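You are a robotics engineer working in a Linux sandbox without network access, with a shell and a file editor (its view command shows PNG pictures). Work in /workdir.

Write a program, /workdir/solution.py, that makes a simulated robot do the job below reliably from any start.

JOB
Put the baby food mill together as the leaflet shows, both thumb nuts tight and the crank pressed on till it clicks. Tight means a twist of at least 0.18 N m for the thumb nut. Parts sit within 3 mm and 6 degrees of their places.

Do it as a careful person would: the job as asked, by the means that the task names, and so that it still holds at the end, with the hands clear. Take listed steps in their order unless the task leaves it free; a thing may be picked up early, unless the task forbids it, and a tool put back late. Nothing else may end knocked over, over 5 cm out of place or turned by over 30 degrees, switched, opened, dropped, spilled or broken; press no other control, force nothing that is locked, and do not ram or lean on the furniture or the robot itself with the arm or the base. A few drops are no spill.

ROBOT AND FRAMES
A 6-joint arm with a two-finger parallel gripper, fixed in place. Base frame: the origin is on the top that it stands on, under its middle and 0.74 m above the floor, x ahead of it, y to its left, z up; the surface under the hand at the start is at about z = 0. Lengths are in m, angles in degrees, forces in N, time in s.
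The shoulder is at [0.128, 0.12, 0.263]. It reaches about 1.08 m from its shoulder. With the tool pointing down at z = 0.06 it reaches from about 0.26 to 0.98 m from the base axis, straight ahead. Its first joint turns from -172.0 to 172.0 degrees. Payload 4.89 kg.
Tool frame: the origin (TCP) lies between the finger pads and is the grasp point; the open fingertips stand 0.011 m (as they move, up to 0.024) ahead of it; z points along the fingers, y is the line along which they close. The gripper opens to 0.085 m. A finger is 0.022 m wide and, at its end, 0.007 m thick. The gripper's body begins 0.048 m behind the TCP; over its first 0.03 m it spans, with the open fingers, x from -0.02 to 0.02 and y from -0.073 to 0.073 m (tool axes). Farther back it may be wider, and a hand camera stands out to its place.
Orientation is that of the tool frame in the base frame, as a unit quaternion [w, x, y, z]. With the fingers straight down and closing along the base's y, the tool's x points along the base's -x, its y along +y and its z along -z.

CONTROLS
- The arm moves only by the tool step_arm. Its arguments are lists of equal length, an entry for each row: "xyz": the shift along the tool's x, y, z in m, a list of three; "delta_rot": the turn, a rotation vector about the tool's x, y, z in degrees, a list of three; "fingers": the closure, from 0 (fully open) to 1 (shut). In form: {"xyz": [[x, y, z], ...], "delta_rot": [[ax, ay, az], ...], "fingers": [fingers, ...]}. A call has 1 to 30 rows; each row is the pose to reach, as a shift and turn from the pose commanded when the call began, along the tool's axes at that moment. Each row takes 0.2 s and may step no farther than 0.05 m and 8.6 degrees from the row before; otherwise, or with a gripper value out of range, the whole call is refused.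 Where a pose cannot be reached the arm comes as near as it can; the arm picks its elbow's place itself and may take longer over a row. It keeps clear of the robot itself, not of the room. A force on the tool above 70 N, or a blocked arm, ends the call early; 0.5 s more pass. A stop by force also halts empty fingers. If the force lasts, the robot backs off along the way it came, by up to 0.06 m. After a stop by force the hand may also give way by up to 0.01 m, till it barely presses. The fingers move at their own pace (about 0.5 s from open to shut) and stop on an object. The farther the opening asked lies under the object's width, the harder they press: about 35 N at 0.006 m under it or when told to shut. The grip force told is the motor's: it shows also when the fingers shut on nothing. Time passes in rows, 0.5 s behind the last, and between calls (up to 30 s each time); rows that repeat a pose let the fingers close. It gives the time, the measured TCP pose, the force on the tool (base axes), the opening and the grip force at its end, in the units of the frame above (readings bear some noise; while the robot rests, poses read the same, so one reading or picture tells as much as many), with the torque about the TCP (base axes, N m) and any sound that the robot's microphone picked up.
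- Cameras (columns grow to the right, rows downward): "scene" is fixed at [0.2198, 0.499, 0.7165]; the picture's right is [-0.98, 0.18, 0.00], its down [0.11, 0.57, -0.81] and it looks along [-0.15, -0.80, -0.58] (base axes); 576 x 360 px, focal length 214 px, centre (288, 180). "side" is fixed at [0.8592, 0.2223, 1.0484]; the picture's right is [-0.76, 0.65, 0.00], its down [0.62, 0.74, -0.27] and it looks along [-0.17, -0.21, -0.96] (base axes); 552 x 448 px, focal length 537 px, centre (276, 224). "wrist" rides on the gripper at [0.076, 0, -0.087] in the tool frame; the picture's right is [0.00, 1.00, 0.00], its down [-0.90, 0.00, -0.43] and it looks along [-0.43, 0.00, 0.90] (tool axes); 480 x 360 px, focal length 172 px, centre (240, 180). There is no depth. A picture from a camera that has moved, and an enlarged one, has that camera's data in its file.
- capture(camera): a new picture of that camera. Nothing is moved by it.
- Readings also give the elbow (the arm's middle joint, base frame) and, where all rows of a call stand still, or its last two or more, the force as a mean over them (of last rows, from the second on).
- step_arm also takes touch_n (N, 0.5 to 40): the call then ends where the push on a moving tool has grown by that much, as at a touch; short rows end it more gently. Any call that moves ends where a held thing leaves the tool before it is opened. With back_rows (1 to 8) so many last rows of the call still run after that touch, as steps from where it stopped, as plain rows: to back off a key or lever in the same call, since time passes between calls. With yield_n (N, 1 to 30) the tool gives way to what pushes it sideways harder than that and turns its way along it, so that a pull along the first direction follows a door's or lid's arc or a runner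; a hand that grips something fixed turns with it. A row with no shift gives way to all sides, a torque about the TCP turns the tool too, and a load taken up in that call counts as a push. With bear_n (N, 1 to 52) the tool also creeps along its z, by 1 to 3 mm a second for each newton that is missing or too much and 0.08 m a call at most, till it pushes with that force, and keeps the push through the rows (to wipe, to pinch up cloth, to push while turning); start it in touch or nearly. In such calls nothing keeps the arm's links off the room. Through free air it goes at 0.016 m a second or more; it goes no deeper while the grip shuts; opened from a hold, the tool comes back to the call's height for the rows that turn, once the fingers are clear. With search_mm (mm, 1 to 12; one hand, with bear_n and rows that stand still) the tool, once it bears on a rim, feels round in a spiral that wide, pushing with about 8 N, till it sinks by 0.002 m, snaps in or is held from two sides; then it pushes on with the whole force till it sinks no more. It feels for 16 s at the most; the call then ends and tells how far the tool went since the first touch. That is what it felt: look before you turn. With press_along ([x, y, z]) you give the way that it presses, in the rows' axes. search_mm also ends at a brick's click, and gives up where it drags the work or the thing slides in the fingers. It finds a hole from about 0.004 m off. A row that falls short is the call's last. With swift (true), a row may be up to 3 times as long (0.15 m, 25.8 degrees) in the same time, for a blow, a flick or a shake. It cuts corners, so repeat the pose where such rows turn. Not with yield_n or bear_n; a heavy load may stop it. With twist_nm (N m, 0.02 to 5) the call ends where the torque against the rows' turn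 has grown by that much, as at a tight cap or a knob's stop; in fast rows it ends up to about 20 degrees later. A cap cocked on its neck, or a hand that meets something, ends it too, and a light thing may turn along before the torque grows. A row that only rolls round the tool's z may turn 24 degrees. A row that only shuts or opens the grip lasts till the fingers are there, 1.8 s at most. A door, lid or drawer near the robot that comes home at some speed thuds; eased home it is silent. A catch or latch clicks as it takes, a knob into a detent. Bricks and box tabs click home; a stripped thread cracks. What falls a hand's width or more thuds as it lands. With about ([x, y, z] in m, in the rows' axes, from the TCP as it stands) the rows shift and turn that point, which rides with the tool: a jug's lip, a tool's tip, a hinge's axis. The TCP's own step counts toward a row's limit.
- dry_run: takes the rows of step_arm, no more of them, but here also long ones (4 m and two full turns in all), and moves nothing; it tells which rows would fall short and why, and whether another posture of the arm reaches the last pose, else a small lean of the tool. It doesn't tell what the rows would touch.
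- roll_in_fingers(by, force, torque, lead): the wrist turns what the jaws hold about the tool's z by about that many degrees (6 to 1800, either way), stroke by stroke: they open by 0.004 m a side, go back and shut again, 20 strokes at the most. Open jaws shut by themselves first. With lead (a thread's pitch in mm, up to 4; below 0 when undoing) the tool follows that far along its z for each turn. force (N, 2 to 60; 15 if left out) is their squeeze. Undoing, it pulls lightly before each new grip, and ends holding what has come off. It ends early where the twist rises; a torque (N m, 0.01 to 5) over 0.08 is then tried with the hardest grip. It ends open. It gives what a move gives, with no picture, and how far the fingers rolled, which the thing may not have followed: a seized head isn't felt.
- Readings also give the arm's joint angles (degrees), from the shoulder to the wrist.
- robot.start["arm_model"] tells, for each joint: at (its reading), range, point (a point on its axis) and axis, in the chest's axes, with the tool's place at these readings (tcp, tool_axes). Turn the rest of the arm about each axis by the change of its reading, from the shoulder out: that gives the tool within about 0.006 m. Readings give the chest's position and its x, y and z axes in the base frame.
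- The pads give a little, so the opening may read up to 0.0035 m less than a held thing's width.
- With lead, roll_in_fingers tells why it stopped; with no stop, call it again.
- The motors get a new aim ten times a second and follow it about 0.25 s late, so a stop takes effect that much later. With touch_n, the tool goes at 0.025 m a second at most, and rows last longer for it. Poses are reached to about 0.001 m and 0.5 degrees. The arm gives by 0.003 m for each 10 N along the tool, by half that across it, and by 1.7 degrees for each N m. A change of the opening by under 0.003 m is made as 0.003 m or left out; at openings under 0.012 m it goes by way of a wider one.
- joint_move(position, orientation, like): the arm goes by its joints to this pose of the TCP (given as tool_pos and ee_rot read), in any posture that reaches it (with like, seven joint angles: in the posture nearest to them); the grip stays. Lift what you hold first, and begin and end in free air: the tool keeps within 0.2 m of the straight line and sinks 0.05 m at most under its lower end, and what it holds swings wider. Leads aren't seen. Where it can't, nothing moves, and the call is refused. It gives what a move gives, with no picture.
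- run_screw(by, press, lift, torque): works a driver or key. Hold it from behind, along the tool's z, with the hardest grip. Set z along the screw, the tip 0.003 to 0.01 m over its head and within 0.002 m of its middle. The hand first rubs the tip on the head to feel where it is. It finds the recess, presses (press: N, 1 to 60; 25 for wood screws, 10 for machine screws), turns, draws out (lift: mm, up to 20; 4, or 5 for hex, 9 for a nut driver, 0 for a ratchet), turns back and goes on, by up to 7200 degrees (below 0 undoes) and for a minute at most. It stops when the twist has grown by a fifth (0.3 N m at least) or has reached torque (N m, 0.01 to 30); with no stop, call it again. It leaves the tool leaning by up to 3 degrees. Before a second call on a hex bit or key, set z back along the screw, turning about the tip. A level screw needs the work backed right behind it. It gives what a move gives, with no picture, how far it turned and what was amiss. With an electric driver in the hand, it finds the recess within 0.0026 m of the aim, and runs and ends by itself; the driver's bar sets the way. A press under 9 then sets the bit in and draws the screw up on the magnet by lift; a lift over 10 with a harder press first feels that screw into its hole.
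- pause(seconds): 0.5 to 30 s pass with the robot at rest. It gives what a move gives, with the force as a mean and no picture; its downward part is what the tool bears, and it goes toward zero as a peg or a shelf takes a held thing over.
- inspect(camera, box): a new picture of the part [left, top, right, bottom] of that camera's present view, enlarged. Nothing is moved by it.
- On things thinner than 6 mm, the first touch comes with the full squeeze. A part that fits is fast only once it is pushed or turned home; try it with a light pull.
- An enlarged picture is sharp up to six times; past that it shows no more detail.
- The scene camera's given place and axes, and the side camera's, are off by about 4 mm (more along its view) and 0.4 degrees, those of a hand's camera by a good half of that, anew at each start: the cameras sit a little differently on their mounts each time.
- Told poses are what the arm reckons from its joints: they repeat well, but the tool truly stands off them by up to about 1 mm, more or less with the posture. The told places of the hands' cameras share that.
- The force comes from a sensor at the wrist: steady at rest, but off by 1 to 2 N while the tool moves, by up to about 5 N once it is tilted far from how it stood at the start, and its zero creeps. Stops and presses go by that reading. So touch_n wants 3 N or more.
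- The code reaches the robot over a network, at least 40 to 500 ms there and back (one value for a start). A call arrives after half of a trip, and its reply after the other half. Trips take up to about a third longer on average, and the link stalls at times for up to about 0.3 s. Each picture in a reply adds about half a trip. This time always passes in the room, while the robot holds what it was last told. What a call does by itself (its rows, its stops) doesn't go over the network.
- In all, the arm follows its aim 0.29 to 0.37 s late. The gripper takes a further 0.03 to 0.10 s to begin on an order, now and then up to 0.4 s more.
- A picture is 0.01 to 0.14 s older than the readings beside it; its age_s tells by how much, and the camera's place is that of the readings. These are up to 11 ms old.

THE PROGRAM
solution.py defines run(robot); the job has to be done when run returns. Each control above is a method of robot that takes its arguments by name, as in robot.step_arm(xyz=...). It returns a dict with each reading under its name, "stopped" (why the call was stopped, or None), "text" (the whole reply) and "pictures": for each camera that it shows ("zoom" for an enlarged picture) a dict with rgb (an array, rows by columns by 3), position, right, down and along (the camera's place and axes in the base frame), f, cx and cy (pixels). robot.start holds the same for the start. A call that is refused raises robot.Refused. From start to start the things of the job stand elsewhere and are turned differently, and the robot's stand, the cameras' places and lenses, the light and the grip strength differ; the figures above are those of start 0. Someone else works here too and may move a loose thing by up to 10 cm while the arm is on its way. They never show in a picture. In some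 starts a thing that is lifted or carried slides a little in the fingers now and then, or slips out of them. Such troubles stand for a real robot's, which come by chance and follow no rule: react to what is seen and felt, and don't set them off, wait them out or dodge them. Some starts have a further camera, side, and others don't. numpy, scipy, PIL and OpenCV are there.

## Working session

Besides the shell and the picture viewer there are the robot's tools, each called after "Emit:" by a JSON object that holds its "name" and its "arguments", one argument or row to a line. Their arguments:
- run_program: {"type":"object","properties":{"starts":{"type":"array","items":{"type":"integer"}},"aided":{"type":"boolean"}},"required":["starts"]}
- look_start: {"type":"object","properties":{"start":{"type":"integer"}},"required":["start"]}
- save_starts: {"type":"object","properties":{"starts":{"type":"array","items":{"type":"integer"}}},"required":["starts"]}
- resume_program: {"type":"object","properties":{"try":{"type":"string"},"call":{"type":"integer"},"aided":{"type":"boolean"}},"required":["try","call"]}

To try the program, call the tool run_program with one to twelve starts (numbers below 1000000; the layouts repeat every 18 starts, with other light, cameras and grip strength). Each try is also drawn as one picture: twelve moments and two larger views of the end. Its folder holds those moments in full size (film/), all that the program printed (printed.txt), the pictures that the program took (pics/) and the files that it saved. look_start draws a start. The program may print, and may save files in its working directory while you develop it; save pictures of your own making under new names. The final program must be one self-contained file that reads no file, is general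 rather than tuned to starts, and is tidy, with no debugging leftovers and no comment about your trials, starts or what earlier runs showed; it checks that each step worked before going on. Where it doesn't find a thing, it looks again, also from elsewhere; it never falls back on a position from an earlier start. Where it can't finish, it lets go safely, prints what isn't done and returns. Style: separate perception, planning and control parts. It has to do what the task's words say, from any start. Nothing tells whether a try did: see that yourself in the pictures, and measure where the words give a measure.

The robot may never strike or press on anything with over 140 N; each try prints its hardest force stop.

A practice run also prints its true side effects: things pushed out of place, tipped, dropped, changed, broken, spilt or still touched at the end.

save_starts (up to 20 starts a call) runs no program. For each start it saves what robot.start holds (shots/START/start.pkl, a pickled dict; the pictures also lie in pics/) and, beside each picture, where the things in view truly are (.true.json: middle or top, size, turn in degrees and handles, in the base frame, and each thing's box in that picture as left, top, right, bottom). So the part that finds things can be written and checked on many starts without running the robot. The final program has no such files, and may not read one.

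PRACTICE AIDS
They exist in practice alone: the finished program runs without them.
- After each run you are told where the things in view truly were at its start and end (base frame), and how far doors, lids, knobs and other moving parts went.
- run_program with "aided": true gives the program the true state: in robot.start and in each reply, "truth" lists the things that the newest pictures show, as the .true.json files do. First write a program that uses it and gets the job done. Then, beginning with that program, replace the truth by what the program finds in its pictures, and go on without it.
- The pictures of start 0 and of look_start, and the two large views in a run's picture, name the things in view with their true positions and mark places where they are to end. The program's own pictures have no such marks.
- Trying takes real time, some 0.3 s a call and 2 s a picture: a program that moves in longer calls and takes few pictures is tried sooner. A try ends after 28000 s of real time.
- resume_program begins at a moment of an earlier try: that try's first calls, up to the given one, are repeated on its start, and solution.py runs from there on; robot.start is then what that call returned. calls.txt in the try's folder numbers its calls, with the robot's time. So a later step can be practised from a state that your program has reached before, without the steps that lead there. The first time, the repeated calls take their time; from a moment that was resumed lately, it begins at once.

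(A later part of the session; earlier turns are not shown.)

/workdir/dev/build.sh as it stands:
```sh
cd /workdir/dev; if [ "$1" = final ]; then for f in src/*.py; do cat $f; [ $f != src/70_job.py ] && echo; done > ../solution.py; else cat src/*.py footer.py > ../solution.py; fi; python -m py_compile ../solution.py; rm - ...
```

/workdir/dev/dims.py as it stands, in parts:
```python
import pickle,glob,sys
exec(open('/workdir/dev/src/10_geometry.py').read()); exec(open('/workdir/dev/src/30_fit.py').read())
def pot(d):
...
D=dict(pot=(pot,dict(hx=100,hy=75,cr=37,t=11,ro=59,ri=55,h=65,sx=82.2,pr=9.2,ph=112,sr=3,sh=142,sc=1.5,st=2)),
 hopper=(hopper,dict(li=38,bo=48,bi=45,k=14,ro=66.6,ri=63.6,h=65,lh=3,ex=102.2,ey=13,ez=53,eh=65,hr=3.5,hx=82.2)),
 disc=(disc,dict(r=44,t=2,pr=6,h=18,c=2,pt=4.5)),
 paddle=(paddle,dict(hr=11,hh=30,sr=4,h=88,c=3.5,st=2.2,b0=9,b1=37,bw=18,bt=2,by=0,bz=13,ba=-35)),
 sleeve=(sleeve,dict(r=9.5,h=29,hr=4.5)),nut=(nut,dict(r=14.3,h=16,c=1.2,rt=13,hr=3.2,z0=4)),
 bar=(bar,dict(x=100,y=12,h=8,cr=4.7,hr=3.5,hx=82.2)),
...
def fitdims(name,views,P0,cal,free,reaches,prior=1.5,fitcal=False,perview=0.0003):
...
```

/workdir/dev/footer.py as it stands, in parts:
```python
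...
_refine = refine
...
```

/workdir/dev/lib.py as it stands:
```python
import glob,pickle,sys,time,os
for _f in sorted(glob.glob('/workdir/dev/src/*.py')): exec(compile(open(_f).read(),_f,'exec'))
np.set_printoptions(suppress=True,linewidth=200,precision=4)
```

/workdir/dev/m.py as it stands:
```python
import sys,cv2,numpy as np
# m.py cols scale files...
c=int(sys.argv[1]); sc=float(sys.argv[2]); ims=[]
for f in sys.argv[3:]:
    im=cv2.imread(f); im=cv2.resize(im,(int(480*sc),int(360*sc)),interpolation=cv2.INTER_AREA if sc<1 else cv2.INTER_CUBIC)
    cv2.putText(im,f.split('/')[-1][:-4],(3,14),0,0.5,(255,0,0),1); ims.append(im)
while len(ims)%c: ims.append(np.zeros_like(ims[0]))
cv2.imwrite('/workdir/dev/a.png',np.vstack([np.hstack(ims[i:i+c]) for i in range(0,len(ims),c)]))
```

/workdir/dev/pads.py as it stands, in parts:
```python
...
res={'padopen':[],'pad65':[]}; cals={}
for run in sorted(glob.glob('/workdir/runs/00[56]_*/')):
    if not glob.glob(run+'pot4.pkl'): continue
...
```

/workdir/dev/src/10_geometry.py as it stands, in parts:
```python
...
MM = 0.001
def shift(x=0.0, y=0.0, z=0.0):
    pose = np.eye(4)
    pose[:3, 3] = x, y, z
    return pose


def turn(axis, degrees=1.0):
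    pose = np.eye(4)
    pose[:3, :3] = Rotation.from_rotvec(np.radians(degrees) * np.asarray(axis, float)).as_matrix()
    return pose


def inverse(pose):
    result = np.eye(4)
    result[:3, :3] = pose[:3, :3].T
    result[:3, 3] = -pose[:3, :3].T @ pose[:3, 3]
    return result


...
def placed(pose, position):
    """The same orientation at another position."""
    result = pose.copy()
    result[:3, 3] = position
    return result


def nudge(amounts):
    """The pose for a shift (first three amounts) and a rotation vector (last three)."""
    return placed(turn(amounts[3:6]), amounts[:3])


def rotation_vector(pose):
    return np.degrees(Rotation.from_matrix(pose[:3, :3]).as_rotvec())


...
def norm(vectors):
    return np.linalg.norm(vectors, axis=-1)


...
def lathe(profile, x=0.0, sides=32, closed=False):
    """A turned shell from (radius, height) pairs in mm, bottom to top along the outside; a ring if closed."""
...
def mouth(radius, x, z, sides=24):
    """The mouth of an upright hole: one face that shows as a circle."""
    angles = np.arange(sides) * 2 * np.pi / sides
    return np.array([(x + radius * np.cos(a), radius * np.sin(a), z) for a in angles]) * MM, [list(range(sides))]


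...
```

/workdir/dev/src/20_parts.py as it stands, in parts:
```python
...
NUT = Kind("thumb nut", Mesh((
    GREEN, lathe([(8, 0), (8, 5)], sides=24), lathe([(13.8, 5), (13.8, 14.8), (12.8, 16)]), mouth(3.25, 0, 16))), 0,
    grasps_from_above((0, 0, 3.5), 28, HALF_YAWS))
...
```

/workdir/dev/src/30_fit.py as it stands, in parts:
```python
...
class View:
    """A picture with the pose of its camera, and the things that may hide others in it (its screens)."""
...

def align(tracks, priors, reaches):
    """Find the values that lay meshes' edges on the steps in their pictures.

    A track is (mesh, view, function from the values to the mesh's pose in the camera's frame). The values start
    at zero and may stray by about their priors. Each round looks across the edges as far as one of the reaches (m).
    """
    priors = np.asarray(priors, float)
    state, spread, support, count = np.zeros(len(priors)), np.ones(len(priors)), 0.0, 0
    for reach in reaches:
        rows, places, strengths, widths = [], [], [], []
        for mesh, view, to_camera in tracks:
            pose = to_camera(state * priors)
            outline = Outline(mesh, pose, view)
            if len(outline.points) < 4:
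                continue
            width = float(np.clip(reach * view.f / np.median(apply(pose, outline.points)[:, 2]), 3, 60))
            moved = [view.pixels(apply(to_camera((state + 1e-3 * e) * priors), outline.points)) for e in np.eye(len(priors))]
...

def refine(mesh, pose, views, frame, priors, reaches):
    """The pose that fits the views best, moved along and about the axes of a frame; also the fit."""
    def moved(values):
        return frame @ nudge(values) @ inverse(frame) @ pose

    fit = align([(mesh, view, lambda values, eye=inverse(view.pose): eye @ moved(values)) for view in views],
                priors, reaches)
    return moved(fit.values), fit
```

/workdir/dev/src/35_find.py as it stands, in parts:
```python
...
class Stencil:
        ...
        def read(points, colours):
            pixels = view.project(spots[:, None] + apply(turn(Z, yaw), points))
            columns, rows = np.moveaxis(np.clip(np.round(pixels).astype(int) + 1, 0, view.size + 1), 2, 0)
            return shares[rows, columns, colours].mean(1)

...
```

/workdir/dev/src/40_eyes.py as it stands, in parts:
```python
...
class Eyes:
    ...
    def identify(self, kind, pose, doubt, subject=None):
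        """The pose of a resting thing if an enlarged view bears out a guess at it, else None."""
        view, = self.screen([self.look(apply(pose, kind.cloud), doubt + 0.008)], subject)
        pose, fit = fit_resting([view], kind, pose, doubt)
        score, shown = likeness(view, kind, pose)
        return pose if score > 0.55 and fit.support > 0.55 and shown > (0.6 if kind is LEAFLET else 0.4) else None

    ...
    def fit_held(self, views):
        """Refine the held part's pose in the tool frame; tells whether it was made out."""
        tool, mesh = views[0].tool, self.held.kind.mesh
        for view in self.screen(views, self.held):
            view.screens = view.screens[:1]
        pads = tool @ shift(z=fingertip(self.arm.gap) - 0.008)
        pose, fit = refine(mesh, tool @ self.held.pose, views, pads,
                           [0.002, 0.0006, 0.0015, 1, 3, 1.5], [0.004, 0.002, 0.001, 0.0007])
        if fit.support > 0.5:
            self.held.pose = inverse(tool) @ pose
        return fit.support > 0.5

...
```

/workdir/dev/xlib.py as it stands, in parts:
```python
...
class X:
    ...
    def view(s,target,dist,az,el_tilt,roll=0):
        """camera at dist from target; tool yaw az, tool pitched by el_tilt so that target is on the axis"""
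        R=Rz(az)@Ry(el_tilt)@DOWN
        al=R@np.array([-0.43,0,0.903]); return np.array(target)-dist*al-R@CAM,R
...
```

```bash
cd /workdir; cut -c1-220 runs/008_start0/log.txt | head -60; ls runs/008_start0/fits
```

```text
[1 3s] path top 0.60 n 12 slack 0.040 (0.0s cpu)
[4 5s] calibrate True [-1.86 0.17 -0.41 0.03 -0.03 -0.05] (0.1s cpu)
[6 5s]   fit#1 leaflet (384.2 -76.8 0.3 | yaw 145.9 tilt 0.0) d [1.99 19.30 0.28 0.00 0.00 1.86] sd [0.71 0.49 0.56 0.00 0.00 0.14] sup 0.93 n 265
[6 5s] identify leaflet like 0.69 shown 1.00 ok (0.1s cpu)
[7 5s]   fit#2 pot (628.8 83.6 -0.0 | yaw 140.0 tilt 0.0) d [-0.43 -2.33 -0.04 0.00 0.00 -4.02] sd [0.19 0.21 0.53 0.00 0.00 0.25] sup 0.85 n 369
[7 5s] identify pot like 0.98 shown 1.00 ok (0.1s cpu)
[7 5s] path top 0.60 n 21 slack 0.040 (0.0s cpu)
[10 12s]   fit#3 hopper (925.2 -68.5 -0.1 | yaw 133.8 tilt 0.0) d [-0.79 1.69 -0.08 0.00 0.00 -4.23] sd [0.31 0.17 0.47 0.00 0.00 0.18] sup 0.93 n 326
[10 12s] identify hopper like 0.97 shown 0.99 ok (0.1s cpu)
[11 12s]   fit#4 disc (848.4 -316.4 -0.1 | yaw 0.4 tilt 0.0) d [-1.83 -1.84 -0.10 0.00 0.00 0.40] sd [0.24 0.23 0.54 0.00 0.00 3.40] sup 0.95 n 243
[11 12s] identify sieve disc like 1.00 shown 1.00 ok (0.1s cpu)
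[12 12s]   fit#5 bar (807.6 -142.1 -0.0 | yaw 134.9 tilt 0.0) d [1.46 -3.62 -0.01 0.00 0.00 2.95] sd [0.25 0.21 0.55 0.00 0.00 0.12] sup 0.72 n 316
[12 12s] identify bridge bar like 0.93 shown 1.00 ok (0.1s cpu)
[13 12s]   fit#6 crank (812.7 21.7 -0.0 | yaw -136.7 tilt 0.0) d [0.82 -0.40 -0.03 0.00 0.00 -1.71] sd [0.21 0.24 0.58 0.00 0.00 0.31] sup 0.73 n 247
[13 12s] identify crank like 0.94 shown 1.00 ok (0.1s cpu)
[14 12s]   fit#7 paddle (707.6 -223.4 -0.1 | yaw 38.8 tilt 0.0) d [1.40 -0.86 -0.08 0.00 0.00 -6.20] sd [0.14 0.18 0.58 0.00 0.00 0.48] sup 0.66 n 268
[14 12s] identify paddle like 0.85 shown 1.00 ok (0.1s cpu)
[15 12s]   fit#8 nut (665.6 -109.1 0.1 | yaw 1.5 tilt 0.0) d [-0.57 -2.63 0.08 0.00 0.00 1.50] sd [0.19 0.19 0.60 0.00 0.00 7.75] sup 0.51 n 150
[15 12s] identify thumb nut like 0.91 shown 1.00 REJECTED (0.1s cpu)
[16 12s]   fit#9 nut (905.0 -234.0 0.1 | yaw 2.1 tilt 0.0) d [2.80 0.53 0.10 0.00 0.00 2.08] sd [0.40 0.26 0.60 0.00 0.00 8.85] sup 0.80 n 113
[16 12s] identify thumb nut like 0.95 shown 1.00 ok (0.1s cpu)
[17 12s]   fit#10 nut (665.7 -109.1 0.1 | yaw 0.5 tilt 0.0) d [-0.46 -2.59 0.08 0.00 0.00 0.46] sd [0.19 0.19 0.60 0.00 0.00 7.72] sup 0.49 n 150
[17 12s] identify thumb nut like 0.90 shown 1.00 REJECTED (0.1s cpu)
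[18 12s]   fit#11 nut (665.6 -109.2 0.1 | yaw 2.5 tilt 0.0) d [3.42 9.31 0.08 0.00 0.00 2.47] sd [0.18 0.19 0.60 0.00 0.00 7.69] sup 0.53 n 150
[18 12s] identify thumb nut like 0.91 shown 1.00 REJECTED (0.1s cpu)
[18 12s] path top 0.38 n 25 slack 0.040 (0.0s cpu)
[21 23s]   fit#12 sleeve (810.8 -209.5 -0.1 | yaw 0.5 tilt 0.0) d [-0.05 -0.84 -0.06 0.00 0.00 0.51] sd [0.26 0.58 0.59 0.00 0.00 8.63] sup 0.97 n 110
[21 23s] identify sleeve like 0.94 shown 1.00 ok (0.1s cpu)
[22 23s]   fit#13 nut (664.8 -107.6 0.2 | yaw 2.6 tilt 0.0) d [1.97 -2.93 0.19 0.00 0.00 2.59] sd [0.15 0.42 0.59 0.00 0.00 6.92] sup 0.59 n 188
[22 23s] identify thumb nut like 0.75 shown 1.00 ok (0.1s cpu)
[22 23s] transfer hopper pick (890.8 -125.2 68.8 | yaw 148.8 tilt 160.0) roll 8 str 0.859 -> (600.7 23.5 127.8 | yaw 155.0 tilt 160.0) roll 4 final True (0.4s cpu)
[22 23s] path top 0.38 n 29 slack 0.040 (0.0s cpu)
[24 29s]   fit#14 hopper (924.2 -68.4 -0.2 | yaw 133.7 tilt 0.0) d [-1.01 0.09 -0.09 0.00 0.00 -0.06] sd [0.24 0.26 0.35 0.00 0.00 0.27] sup 0.91 n 280
[24 29s] identify hopper like 0.79 shown 0.88 ok (0.1s cpu)
[26 33s] feel left -0.6 F [-0.8 -0.3 -0.2]  (0.0s cpu)
[27 33s]   fit#15 hopper (924.1 -67.7 -0.2 | yaw 133.7 tilt 0.0) d [-0.13 0.71 -0.00 0.00 0.00 -0.03] sd [0.22 0.28 0.29 0.00 0.00 0.27] sup 0.85 n 257
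[27 33s] identify hopper like 0.65 shown 0.75 ok (0.1s cpu)
[28 35s] grip 0.0 -> 4.1 F [-0.7 -0.2  0.1] (0.0s cpu)
[29 37s] path top 0.25 n 30 slack 0.035 (0.2s cpu)
[32 42s]   fit#16 hopper (631.3 82.1 152.6 | yaw 138.5 tilt 2.4) d [0.52 -1.13 2.46 -0.89 -2.58 0.52] sd [0.46 0.17 0.47 0.15 0.24 0.39] sup 0.69 n 482
[32 42s] fit_held True (-2.5 39.1 89.1 | yaw 15.1 tilt 160.7) (0.0s cpu)
[32 42s]   fit#17 pot (628.0 84.2 -0.0 | yaw 139.8 tilt 0.2) d [1.15 0.12 -0.00 -0.10 0.17 -0.13] sd [0.16 0.22 0.49 0.16 0.14 0.25] sup 0.87 n 592
[35 45s]   fit#18 hopper (628.1 83.4 96.2 | yaw 140.9 tilt 0.1) d [-1.33 -0.05 0.10 -0.05 0.35 -1.15] sd [0.42 0.20 0.49 0.18 0.26 0.30] sup 0.71 n 494
[35 45s] fit_held True (-2.6 39.2 89.1 | yaw 13.9 tilt 160.8) (0.0s cpu)
[35 45s]   fit#19 pot (628.1 84.3 0.1 | yaw 139.9 tilt 0.2) d [0.19 -0.08 0.12 -0.05 0.16 0.10] sd [0.17 0.24 0.43 0.16 0.15 0.29] sup 0.83 n 523
[37 50s] feel left 33.2 F [-0.4 -0.4  0.2] stopped in row 10: the force on the tool changed by as much  (0.0s cpu)
[37 50s] PRINT hopper on the studs left 0.02924461902765262
[38 51s] grip 16.7 -> 16.7 F [-0.6 -0.2  0. ] (0.0s cpu)
[41 53s]   fit#20 pot (628.0 83.9 0.3 | yaw 139.9 tilt 0.1) d [-0.12 0.41 0.23 -0.05 0.10 -0.09] sd [0.22 0.25 0.66 0.17 0.17 0.29] sup 0.70 n 407
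[41 53s]   fit#21 hopper (628.4 83.9 60.3 | yaw 141.6 tilt 0.5) d [-0.66 0.09 1.24 0.51 -0.38 1.68] sd [0.33 0.52 0.61 0.33 0.42 0.49] sup 0.24 n 594
[41 53s] fit_seated NONE (0.2s cpu)
[41 53s] transfer sieve disc pick (848.4 -316.4 28.4 | yaw 150.4 tilt 180.0) roll -1 str 0.904 -> (627.8 84.0 90.8 | yaw -175.1 tilt 179.9) roll -10 final True (0.8s cpu)
[41 53s] path top 0.22 n 27 slack 0.026 (0.0s cpu)
[43 59s]   fit#22 disc (847.3 -315.4 -0.0 | yaw -0.2 tilt 0.0) d [-1.09 0.97 0.06 0.00 0.00 -0.64] sd [0.08 0.07 0.23 0.00 0.00 1.75] sup 0.95 n 353
[43 59s] identify sieve disc like 0.92 shown 0.97 ok (0.1s cpu)
[45 64s] feel left -0.5 F [-0.3  0.1  0.9]  (0.0s cpu)
[46 64s]   fit#23 disc (847.1 -315.1 0.1 | yaw -0.2 tilt 0.0) d [-0.18 0.28 0.15 0.00 0.00 0.06] sd [0.08 0.07 0.17 0.00 0.00 1.45] sup 0.83 n 345
[46 64s] identify sieve disc like 0.84 shown 0.76 ok (0.1s cpu)
[47 65s] grip 0.0 -> 11.6 F [-0.3  0.1  0.4] (0.0s cpu)
[48 67s] path top 0.21 n 36 slack 0.025 (0.3s cpu)
001_leaflet.jpg
002_pot.jpg
003_hopper.jpg
004_disc.jpg
005_bar.jpg
006_crank.jpg
007_paddle.jpg
008_nut.jpg
009_nut.jpg
010_nut.jpg
011_nut.jpg
012_sleeve.jpg
013_nut.jpg
014_hopper.jpg
015_hopper.jpg
016_hopper.jpg
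017_pot.jpg
018_hopper.jpg
019_pot.jpg
020_pot.jpg
021_hopper.jpg
022_disc.jpg
023_disc.jpg
024_disc.jpg
025_mill.jpg
```

```bash
cd /workdir; cat > dev/g.py <<'E'
import sys,cv2,glob,numpy as np
# g.py rundir scale n1 n2 ... -> dev/a.png (fit overlays, tiles 480x360, 3 or 4 per row)
run=glob.glob('/workdir/runs/'+sys.argv[1]+'*')[-1]; sc=float(sys.argv[2]); T=[]
for n in sys.argv[3:]:
    f=glob.glob(run+'/fits/%03d_*'%int(n))[0]; im=cv2.imread(f)
    for k in range(im.shape[1]//480):
        t=cv2.resize(im[:,k*480:k*480+480],None,fx=sc,fy=sc,interpolation=cv2.INTER_AREA if sc<1 else cv2.INTER_CUBIC); cv2.putText(t,f.split('/')[-1][:-4],(3,14),0,.5,(0,0,255),1); T.append(t)
c=min(len(T),max(1,int(1700/(480*sc))))
while len(T)%c: T.append(np.zeros_like(T[0]))
cv2.imwrite('/workdir/dev/a.png',np.vstack([np.hstack(T[i:i+c]) for i in range(0,len(T),c)]))
E
python dev/g.py 008 1.15 8 14 15 16 18 19
```

```text
(no output)
```

View /workdir/dev/a.png

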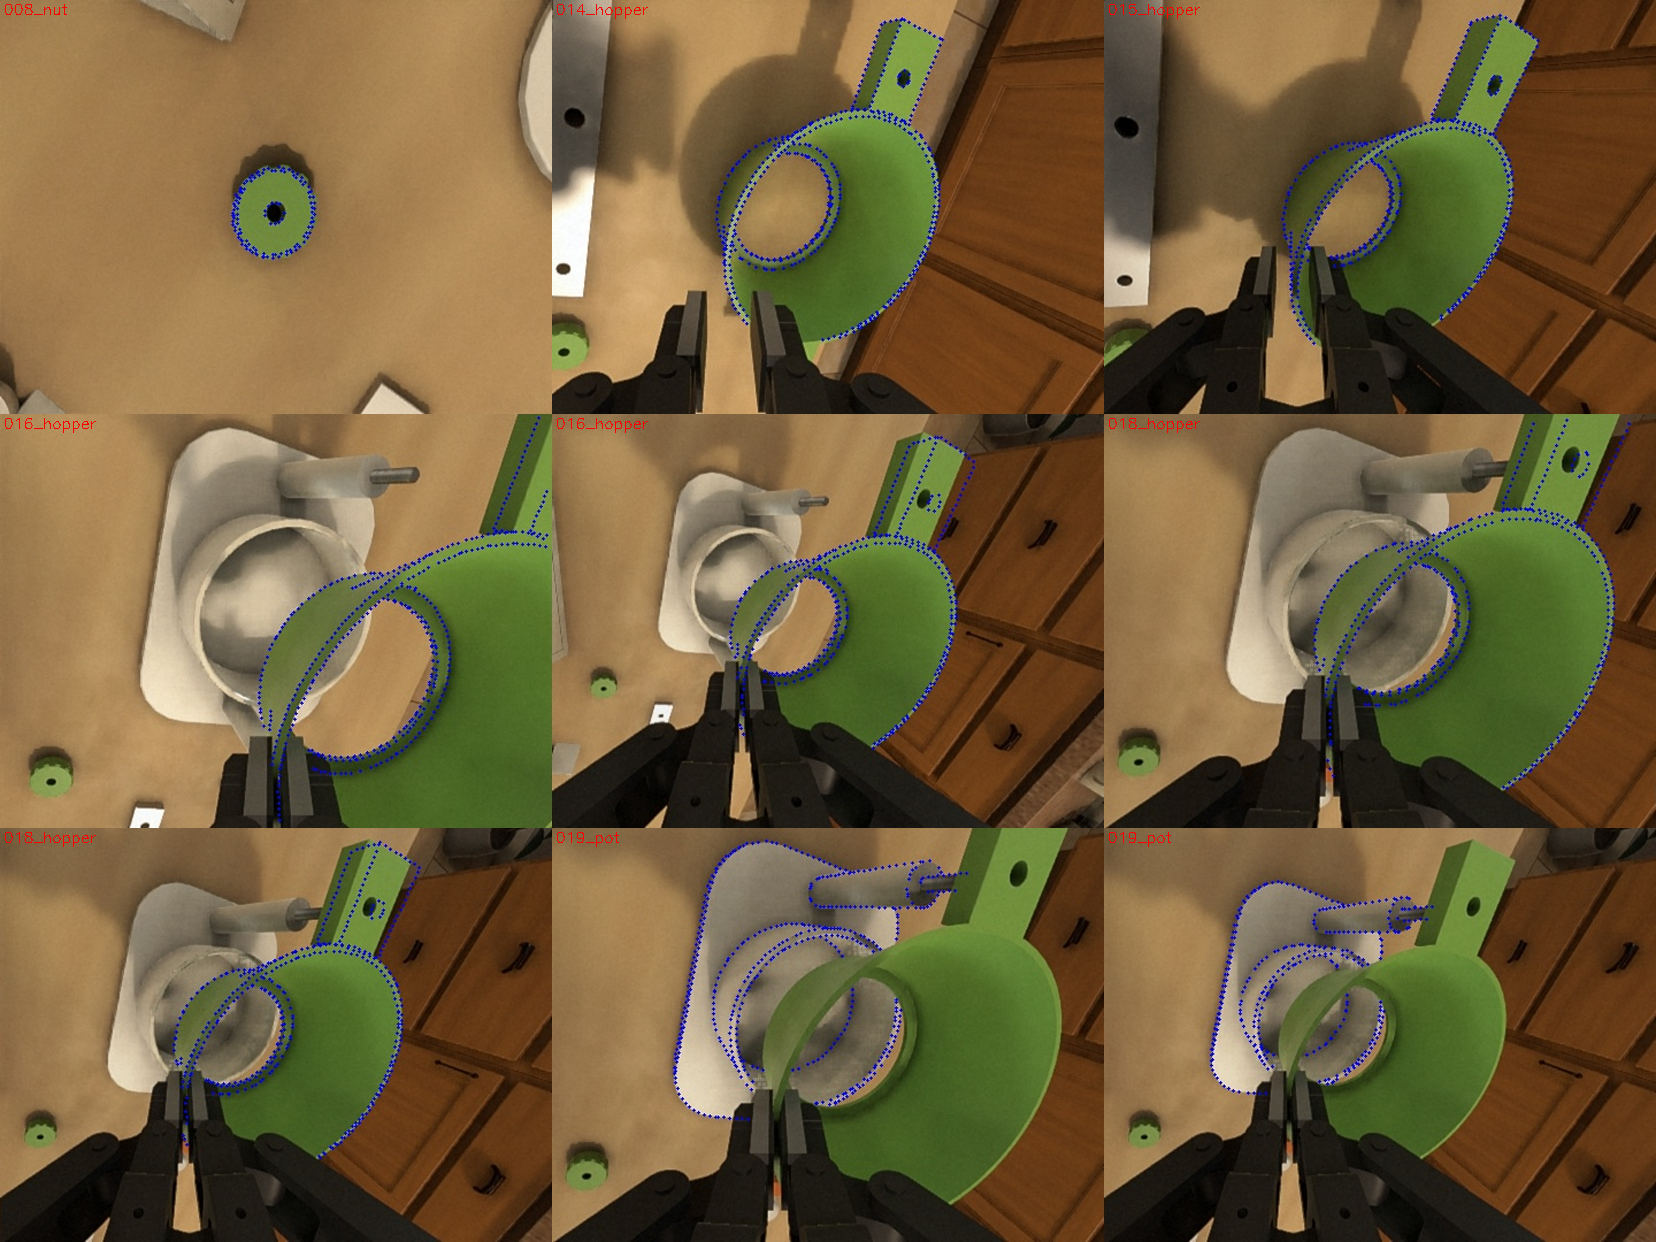

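```bash
cd /workdir; ls runs/004_start0/*.png | xargs -n1 basename | tr '\n' ' '; python dev/m.py 3 1.15 runs/004_start0/nut_*.png runs/004_start0/crank_[01].png runs/004_start0/paddle_[01].png
```

```text
bar_-150.png bar_-90.png bar_0.png bar_140.png bar_90.png crank_-150.png crank_-90.png crank_0.png crank_140.png crank_90.png disc_-150.png disc_-90.png disc_0.png disc_90.png film.png hopper_-150.png hopper_-90.png hopper_0.png hopper_90.png nut_-150.png nut_-90.png nut_0.png nut_140.png nut_90.png paddle_-150.png paddle_-90.png paddle_0.png paddle_140.png paddle_90.png pot_-150.png pot_-90.png pot_0.png pot_140.png pot_90.png sleeve_-150.png sleeve_-90.png sleeve_0.png sleeve_140.png sleeve_90.png stud-1_-150.png stud-1_-90.png stud-1_0.png stud-1_140.png stud-1_90.png stud1_-150.png stud1_-90.png stud1_0.png stud1_140.png stud1_90.png 
```

View /workdir/dev/a.png

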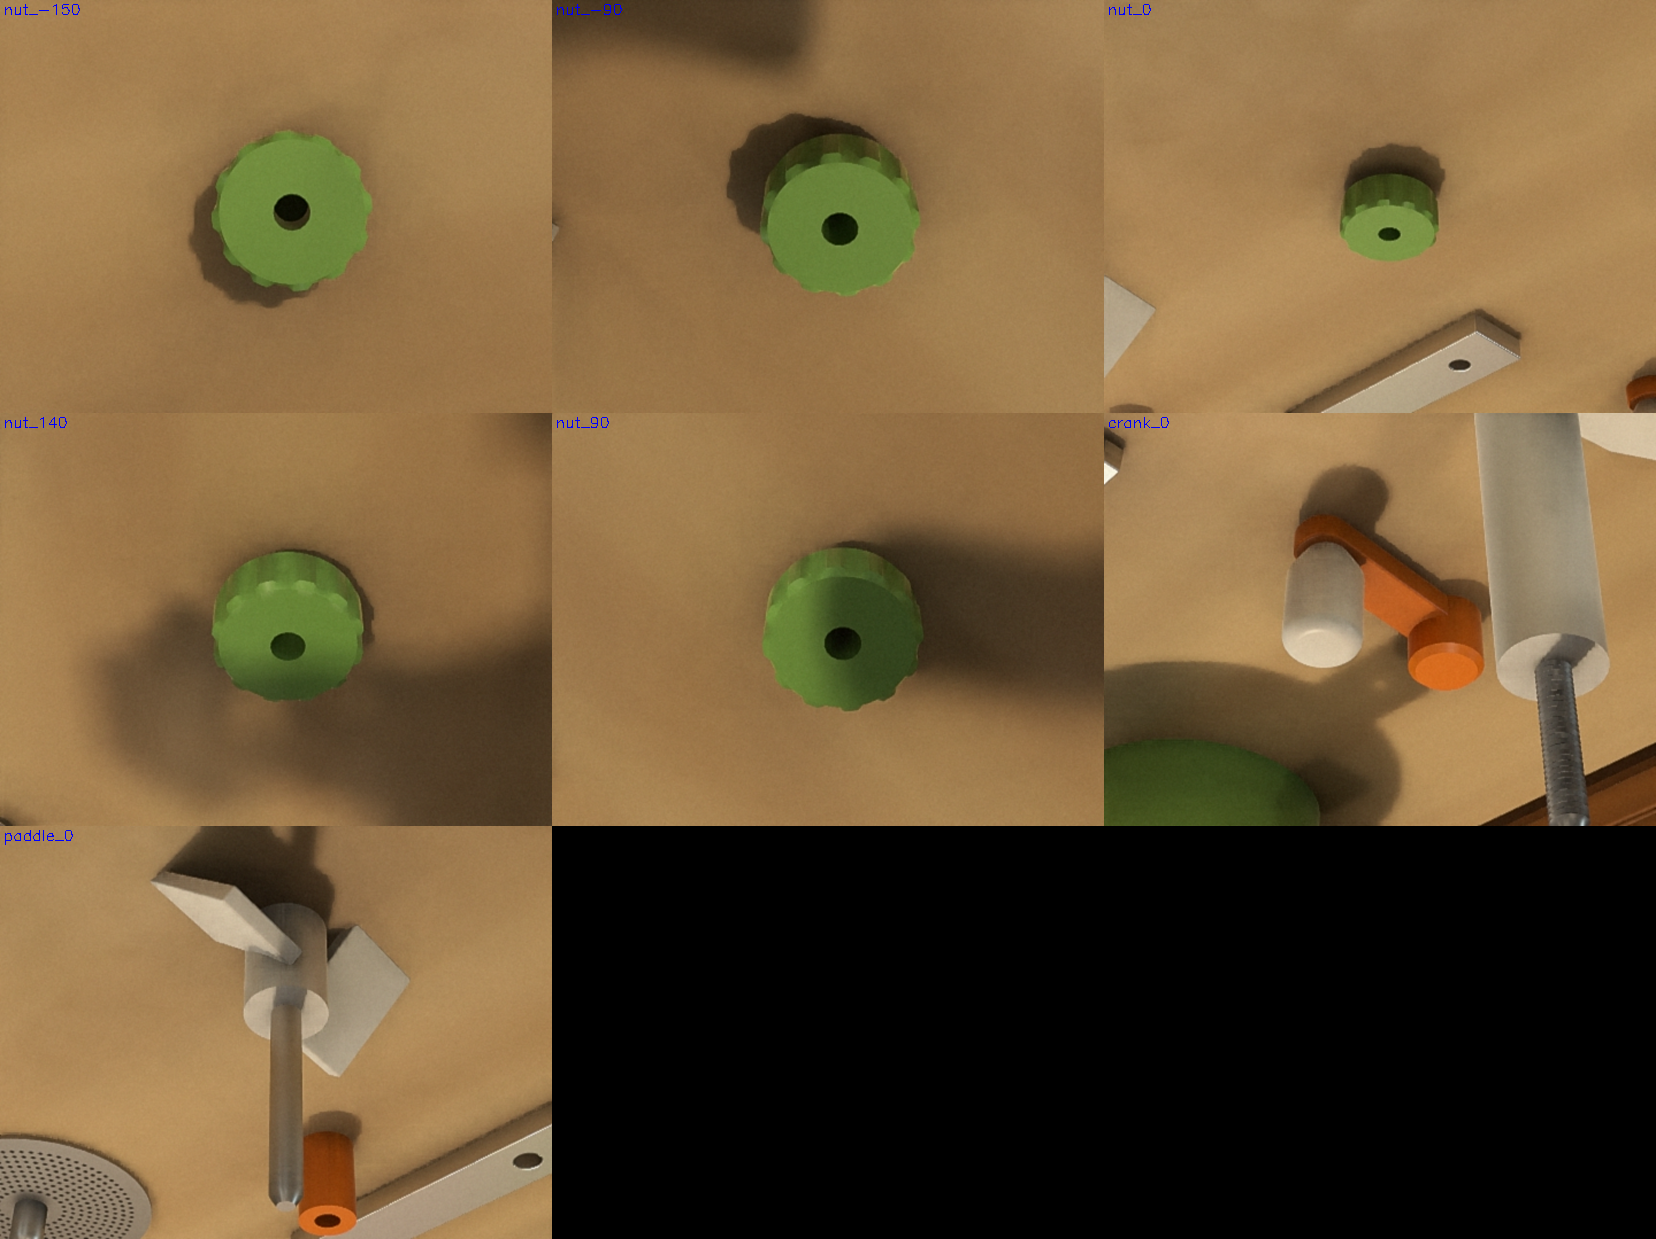

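```bash
cd /workdir/dev; python - <<'E'
s=open('dims.py').read()
s=s.replace("exec(open('/workdir/dev/src/30_fit.py').read())","""exec(open('/workdir/dev/old_fit.py').read())
_M=Mesh
class Mesh(_M):
    def __init__(s,*sh): _M.__init__(s,(0,*sh))
    def front_triangles(s,T):
        c=_M.front_triangles(s,T)[0]; return c[(c[:,:,2]>.005).all(1)]
def nudged(pose,a): return placed(turn(a[3:6])@pose,pose[:3,3]+a[:3])""")
open('dims.py','w').write(s)
E
cat > nutfit.py <<'E'
from dims import *
def nut2(d):
    pts,pol=lathe([(d['r'],d['z0']),(d['r'],d['z0']+d['c0']),(d['r'],d['h']-d['c']),(d['rt'],d['h'])],sides=48)
    k=np.arange(len(pts)); ring=k//48; ph=k%4
    rib=(ring>0)&(ring<3)&(ph<2)
    ang=np.radians((k%48)//4*30+np.array([-d['a'],d['a'],d['b'],30-d['b']])[ph]); rad=norm(pts[:,:2])+rib*d['rib']*MM
    pts[:,0]=rad*np.cos(ang); pts[:,1]=rad*np.sin(ang)
    return Mesh((pts,pol),mouth(d['hr'],0,d['h']))
D['nut']=(nut2,dict(r=13.2,rt=13.1,z0=3,c0=1,h=16,c=1,rib=1.2,a=3.5,b=10,hr=3.25))
run='/workdir/runs/004_start0/'; TR=pickle.load(open(run+'truth.pkl','rb'))
def load(pat): return [View(pickle.load(open(f,'rb'))) for f in sorted(glob.glob(run+pat))]
def P(n):
    t=TR[n][0]; return shift(*t['centre'][:2])@turn(Z,t['yaw'])
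cal=fitdims('bar',load('bar_*.pkl'),P('bar'),np.zeros(6),['cr','hr','hx'],[.006,.004,.002,.001,.001],fitcal=True,perview=1e-5)
for ph in (15,0):
    fitdims('nut',load('nut_*.pkl'),P('nut')@turn(Z,ph),cal,list(D['nut'][1]),[.002,.0015,.001,.001,.0007,.0005,.0005],prior=1.5,perview=.0002)
E
python nutfit.py; python m.py 3 1.15 o/nut[0-4].png
```

```text
bar pose [ 0.38 -0.5  -0.02] -0.05 support 0.92
   cr=4.56(0.15), hr=3.54(0.12), hx=82.21(0.19)
   cal [-2.64 -0.14 -0.92  0.11  0.2  -0.05]
nut pose [ 0.37 -0.41  0.  ] 4.2 support 0.82
   r=14.41(0.04), rt=13.12(0.04), z0=5.30(0.29), c0=-0.69(0.27), h=15.87(0.19), c=1.31(0.13), rib=-0.55(0.07), a=3.57(1.23), b=10.61(0.74), hr=3.25(0.06)
   cal [-2.64 -0.14 -0.92  0.11  0.2  -0.05]
nut pose [ 0.38 -0.41  0.  ] 4.43 support 0.79
   r=13.79(0.07), rt=13.12(0.04), z0=3.95(0.26), c0=1.88(0.46), h=15.92(0.19), c=1.26(0.13), rib=0.73(0.07), a=4.22(0.33), b=10.27(0.93), hr=3.25(0.06)
   cal [-2.64 -0.14 -0.92  0.11  0.2  -0.05]
```

View /workdir/dev/a.png

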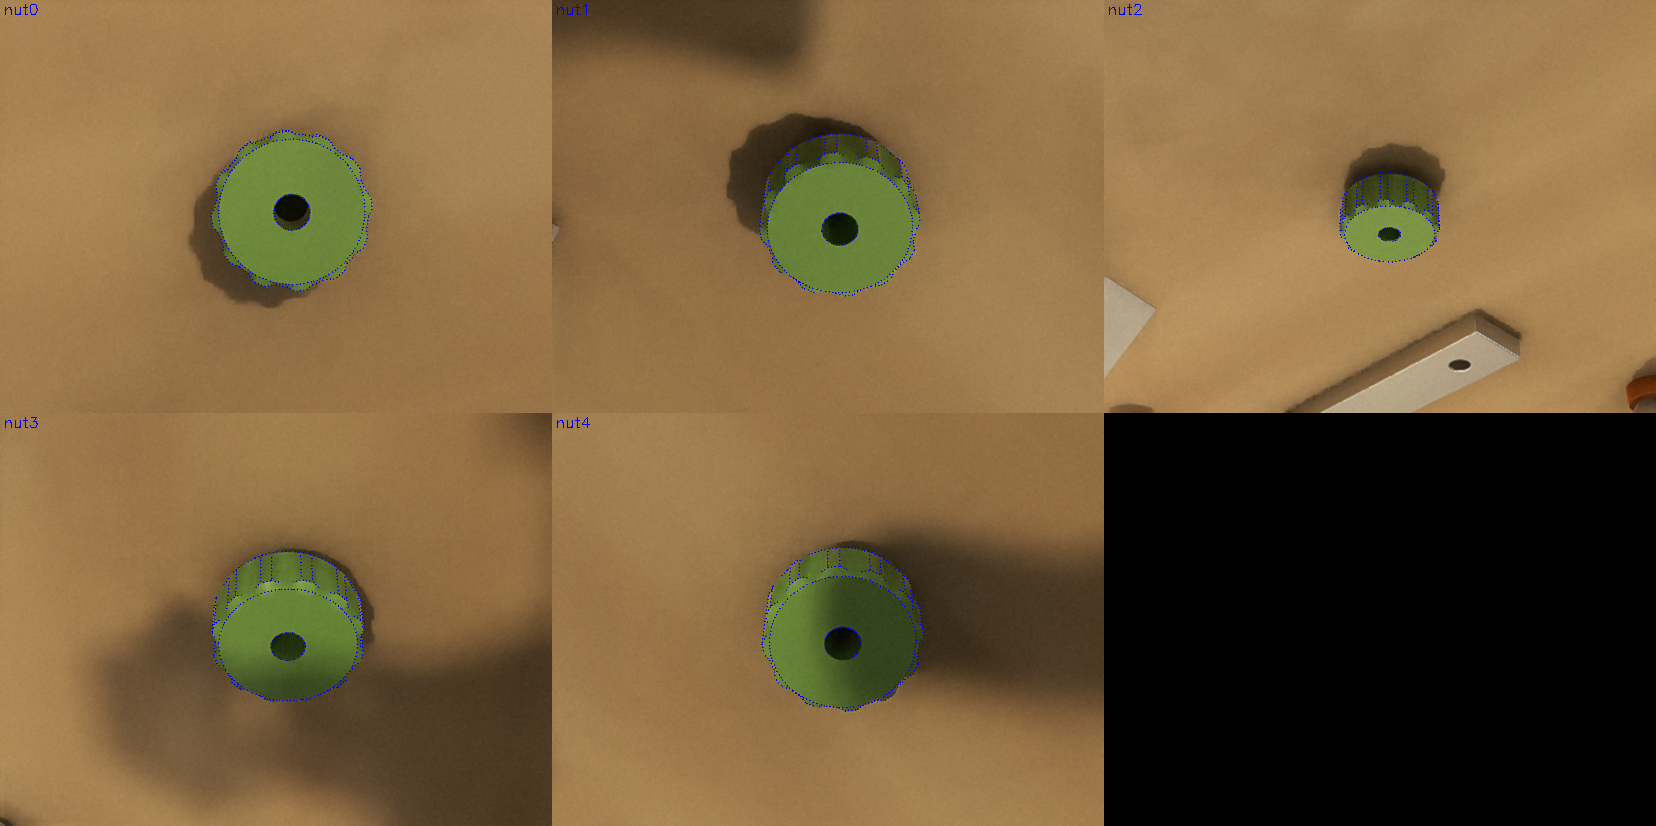

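```bash
cd /workdir/dev; python - <<'E'
def sub(f,a,b,n=1):
    s=open(f).read(); assert a in s,(f,a); open(f,'w').write(s.replace(a,b))
sub('src/20_parts.py','lathe([(8, 0), (8, 5)], sides=24), lathe([(13.8, 5), (13.8, 14.8), (12.8, 16)]), mouth(3.25, 0, 16))), 0,','lathe([(8, 0), (8, 5)], sides=24), lathe([(14.3, 5), (14.2, 14.2), (13.87, 15.2), (13.12, 16)]),\n    mouth(3.25, 0, 16))), 0,')
sub('src/30_fit.py','def align(tracks, priors, reaches):','def align(tracks, priors, reaches, start=0.0):')
sub('src/30_fit.py','''The values start
    at zero and may stray by about their priors. Each''','''The values may
    stray from zero by about their priors. Each''')
sub('src/30_fit.py','''    priors = np.asarray(priors, float)
    state, spread, support, count = np.zeros(len(priors)), np.ones(len(priors)), 0.0, 0
''','''    priors = np.maximum(priors, 1e-9)
    state, spread, support, count = start / priors, np.ones(len(priors)), 0.0, 0
''')
s=open('src/30_fit.py').read()
s=s[:s.index('def refine(')]+'''def refine(mesh, pose, views, frame, priors, reaches, guesses=()):
    """The pose that fits the views best, moved along and about the axes of a frame; also the fit.

    The search begins at the pose itself and at each of the other guesses.
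    """
    def moved(values):
        return frame @ nudge(values) @ inverse(frame) @ pose

    tracks = [(mesh, view, lambda values, eye=inverse(view.pose): eye @ moved(values)) for view in views]
    best = align(tracks, priors, reaches)
    for guess in guesses:
        change = inverse(frame) @ guess @ inverse(pose) @ frame
        fit = align(tracks, priors, reaches, np.r_[change[:3, 3], rotation_vector(change)])
        if fit.support > best.support + 0.015:
            best = fit
    return moved(best.values), best
'''
open('src/30_fit.py','w').write(s)
sub('src/40_eyes.py','''        pose, fit = refine(mesh, tool @ self.held.pose, views, pads,
                           [0.002, 0.0006, 0.0015, 1, 3, 1.5], [0.004, 0.002, 0.001, 0.0007])
''','''        pose = tool @ self.held.pose
        slides = [shift(z=0.004), shift(z=0.009), shift(x=0.004), shift(x=-0.004)]
        slides += [turn(axis, angle) for axis in (Y, Z) for angle in (-10, -4, 4, 10)]
        guesses = [pads @ slide @ inverse(pads) @ pose for slide in slides]
        pose, fit = refine(mesh, pose, views, pads, [0.0015, 0.0008, 0.0015, 1.5, 4, 4],
                           [0.004, 0.002, 0.001, 0.0007], guesses)
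''')
sub('src/40_eyes.py','fit.support > 0.55 and','fit.support > 0.45 and')
sub('footer.py','''def refine(mesh, pose, views, frame, priors, reaches):
    new, fit = _refine(mesh, pose, views, frame, priors, reaches)''','''def refine(mesh, pose, views, *a, **k):
    new, fit = _refine(mesh, pose, views, *a, **k)''')
E
cat > sub.py <<'E'
def sub(f,a,b):
    f=f if '/' in f or f=='footer.py' else __import__('glob').glob('/workdir/dev/src/*'+f+'*')[0]
    s=open(f).read(); assert a in s,(f,a); open(f,'w').write(s.replace(a,b))
E
sh build.sh
```

```text
(no output)
```

Emit:
{"name": "run_program", "arguments": {
  "starts": [0]
}}

```text
start 0: the program ran to its end; ended at 108 s after 65 calls; force stops 0; side effects: none; picture: runs/009_start0/film.png
truly, at the start (base frame, m): food mill pot middle [0.627, 0.085, 0.071], turned 140.0 degrees; mill hopper middle [0.923, -0.068, 0.033], turned 134.0 degrees; sieve disc middle [0.847, -0.315, 0.009], turned -174.0 degrees; mill paddle middle [0.706, -0.223, 0.044], turned 37.0 degrees; pressure sleeve middle [0.81, -0.209, 0.015], turned 146.0 degrees; bridge bar middle [0.806, -0.141, 0.004], turned 135.0 degrees; thumb nut middle [0.664, -0.108, 0.008], turned 122.0 degrees; thumb nut middle [0.903, -0.233, 0.008], turned -45.0 degrees; mill crank middle [0.793, 0.006, 0.02], turned -137.0 degrees; food mill leaflet middle [0.383, -0.076, 0.133], turned 146.0 degrees
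truly, at the end (base frame, m): food mill pot middle [0.627, 0.085, 0.071], turned 140.0 degrees; mill hopper middle [0.627, 0.085, 0.092], turned 140.0 degrees; sieve disc middle [0.627, 0.084, 0.071], turned -127.0 degrees; mill paddle middle [0.71, -0.172, 0.044], turned 42.0 degrees; pressure sleeve middle [0.81, -0.209, 0.015], turned 146.0 degrees; bridge bar middle [0.806, -0.141, 0.004], turned 135.0 degrees; thumb nut middle [0.664, -0.108, 0.008], turned 122.0 degrees; thumb nut middle [0.903, -0.233, 0.008], turned -45.0 degrees; mill crank middle [0.793, 0.006, 0.02], turned -137.0 degrees; food mill leaflet middle [0.383, -0.076, 0.133], turned 146.0 degrees
hopper on the studs left -0.001056426289242747
sieve disc in the hopper left 0.00029237231390216636
eft = self.insert(step, seat)
  File "solution.py", line 1158, in insert
    self.travel(self.over(seat, step.clear))
    ~~~~~~~~~~~^^^^^^^^^^^^^^^^^^^^^^^^^^^^^
  File "solution.py", line 1098, in travel
    self.arm.follow(self.planner().path(self.arm.aim, goal, gap, self.eyes.held))
    ~~~~~~~~~~~~~~~^^^^^^^^^^^^^^^^^^^^^^^^^^^^^^^^^^^^^^^^^^^^^^^^^^^^^^^^^^^^^^
  File "solution.py", line 1055, in follow
    raise Mishap(f"a move ended early: {self.stopped}")
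<run_path>.Mishap: a move ended early: stopped in row 10: the held thing left the tool; the commanded pose is now the measured one
```

```bash
cd /workdir; cut -c1-330 runs/009_start0/log.txt | grep -v "^path\|\] path\|identify.*ok" | sed 's/ sd \[[^]]*\]//' | tail -n +12 | head -150
```

```text
[19 22s] transfer hopper pick (890.8 -125.2 68.8 | yaw 148.8 tilt 160.0) roll 8 str 0.859 -> (600.7 23.5 127.8 | yaw 155.0 tilt 160.0) roll 4 final True (0.4s cpu)
[21 28s]   fit#11 hopper (924.3 -68.4 -0.1 | yaw 133.7 tilt 0.0) d [-0.90 0.06 -0.09 -0.00 -0.00 -0.07] sup 0.91 n 281
[23 32s] feel left 0.3 F [-0.5 -0.3  0.2]  (0.0s cpu)
[24 32s]   fit#12 hopper (924.2 -67.8 -0.1 | yaw 133.7 tilt 0.0) d [-0.08 0.65 0.05 -0.00 -0.00 -0.01] sup 0.87 n 255
[25 34s] grip 0.0 -> 4.1 F [-0.3 -0.5  0.5] (0.0s cpu)
[29 41s]   fit#13 hopper (628.6 84.0 153.7 | yaw 142.7 tilt 1.5) d [-1.97 -0.61 -0.20 -0.88 -0.25 -3.02] sup 0.82 n 492
[29 41s] fit_held True (-0.8 39.1 86.9 | yaw 11.5 tilt 160.8) (0.3s cpu)
[29 41s]   fit#14 pot (628.3 84.2 0.0 | yaw 139.8 tilt 0.2) d [0.90 -0.08 0.05 -0.11 0.17 -0.15] sup 0.89 n 586
[32 44s]   fit#15 hopper (628.1 84.0 95.4 | yaw 139.9 tilt 0.3) d [-0.21 -0.03 -0.17 0.01 0.03 -0.17] sup 0.81 n 497
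[32 44s] fit_held True (-0.9 39.0 86.8 | yaw 11.3 tilt 160.8) (0.3s cpu)
[32 44s]   fit#16 pot (628.0 84.4 0.1 | yaw 140.0 tilt 0.2) d [0.50 0.18 0.06 -0.12 0.14 0.16] sup 0.84 n 519
[34 52s] feel left 2.9 F [-0.7 -0.8  0.2] stopped in row 25: the force on the tool changed by as much  (0.0s cpu)
[34 52s] PRINT hopper on the studs left -0.001056426289242747
[35 54s] grip 16.7 -> 16.7 F [-0.6 -0.8 -0.3] (0.0s cpu)
[38 56s]   fit#17 pot (627.9 84.0 0.4 | yaw 140.2 tilt 0.1) d [-0.10 0.41 0.32 -0.01 0.09 0.25] sup 0.76 n 426
[38 56s]   fit#18 hopper (628.3 83.9 58.9 | yaw 139.9 tilt 0.3) d [-0.70 0.11 -0.22 0.17 0.14 -0.06] sup 0.87 n 541
[38 56s] fit_seated (-0.5 -0.2 58.5 | yaw -0.3 tilt 0.2) (0.2s cpu)
[38 56s] transfer sieve disc pick (848.4 -316.4 28.4 | yaw 149.6 tilt 180.0) roll -1 str 0.904 -> (628.3 83.9 90.9 | yaw -159.8 tilt 179.9) roll -25 final True (0.7s cpu)
[40 61s]   fit#19 disc (847.3 -315.8 -0.3 | yaw -0.9 tilt 0.0) d [-1.04 0.58 -0.19 -0.00 -0.00 -0.53] sup 0.96 n 359
[42 66s] feel left -0.3 F [-0.2  0.   0. ]  (0.0s cpu)
[43 66s]   fit#20 disc (847.2 -315.2 0.1 | yaw -0.8 tilt 0.0) d [-0.16 0.55 0.40 -0.00 -0.00 0.06] sup 0.82 n 345
[44 68s] grip 0.0 -> 11.9 F [-0.2 -0.2  0.2] (0.0s cpu)
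[48 75s]   fit#21 disc (628.6 82.0 152.1 | yaw 54.3 tilt 0.5) d [-0.07 -1.56 0.39 0.51 -0.32 -4.14] sup 0.93 n 549
[48 75s] fit_held True (0.1 0.0 28.3 | yaw 145.5 tilt 179.5) (0.3s cpu)
[48 75s]   fit#22 mill (627.7 84.9 -0.4 | yaw 140.3 tilt 0.1) d [0.76 -0.55 -0.83 -0.02 0.06 0.10] sup 0.87 n 242
[51 79s]   fit#23 disc (627.9 84.8 80.2 | yaw 49.9 tilt 0.6) d [0.15 0.01 -0.16 -0.14 -0.33 0.49] sup 0.84 n 469
[51 79s] fit_held True (0.2 0.1 28.1 | yaw 146.0 tilt 179.2) (0.2s cpu)
[51 79s]   fit#24 mill (627.5 84.9 -0.4 | yaw 140.2 tilt 0.1) d [0.29 0.28 0.04 -0.07 0.08 -0.14] sup 0.88 n 176
[53 86s] feel left 4.3 F [-1.1 -0.3  0.2] stopped in row 19: the force on the tool changed by as much  (0.0s cpu)
[53 86s] PRINT sieve disc in the hopper left 0.00029237231390216636
[54 87s] grip 26.0 -> 25.9 F [-0.8 -0.2 -0.2] (0.0s cpu)
[57 90s]   fit#25 mill (627.6 84.8 -0.2 | yaw 140.2 tilt 0.1) d [0.01 -0.01 0.22 -0.05 0.11 0.02] sup 0.88 n 193
[57 90s]   fit#26 disc (628.2 84.6 61.9 | yaw 50.0 tilt 0.3) d [0.22 -0.34 0.28 -0.07 -0.24 -0.18] sup 0.96 n 421
[57 90s] fit_seated (-0.7 -0.3 62.1 | yaw -90.2 tilt 0.3) (0.1s cpu)
[57 90s] transfer paddle pick (707.5 -223.4 80.4 | yaw 114.2 tilt 180.0) roll 36 str 0.704 -> (628.0 84.7 144.3 | yaw -144.8 tilt 179.9) roll -40 final True (0.7s cpu)
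[59 96s]   fit#27 paddle (706.8 -223.7 -0.5 | yaw 37.7 tilt 0.0) d [-0.72 -0.34 -0.41 -0.00 0.00 -1.46] sup 0.65 n 338
[61 101s] feel left -0.1 F [-0.4  0.4  0. ]  (0.0s cpu)
[62 101s]   fit#28 paddle (707.0 -223.4 -0.4 | yaw 36.8 tilt 0.0) d [0.20 0.27 0.11 -0.00 0.00 -0.90] sup 0.69 n 317
[63 103s] grip 0.0 -> 7.6 F [-0.5  0.2  0. ] (0.0s cpu)
[65 108s]   >> step_arm {} [0.6998, -0.1276, 0.2646] gap 0.0 F [-0.8, 0.0, 0.0] M [0.01, -0.12, -0.01] heard: thud / stopped in row 10: the held thing left the tool; the commanded pose is now the measured one
[65 108s] Traceback (most recent call last):
  File "solution.py", line 1267, in run
    try: _run(_Spy(robot))
         ~~~~^^^^^^^^^^^^^
  File "solution.py", line 1195, in run
    job.do(step)
    ~~~~~~^^^^^^
  File "solution.py", line 1173, in do
    left = self.insert(step, seat)
  File "solution.py", line 1158, in insert
    self.travel(self.over(seat, step.clear))
    ~~~~~~~~~~~^^^^^^^^^^^^^^^^^^^^^^^^^^^^^
  File "solution.py", line 1098, in travel
    self.arm.follow(self.planner().path(self.arm.aim, goal, gap, self.eyes.held))
    ~~~~~~~~~~~~~~~^^^^^^^^^^^^^^^^^^^^^^^^^^^^^^^^^^^^^^^^^^^^^^^^^^^^^^^^^^^^^^
  File "solution.py", line 1055, in follow
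    raise Mishap(f"a move ended early: {self.stopped}")
<run_path>.Mishap: a move ended early: stopped in row 10: the held thing left the tool; the commanded pose is now the measured one

[65 108s] END
```

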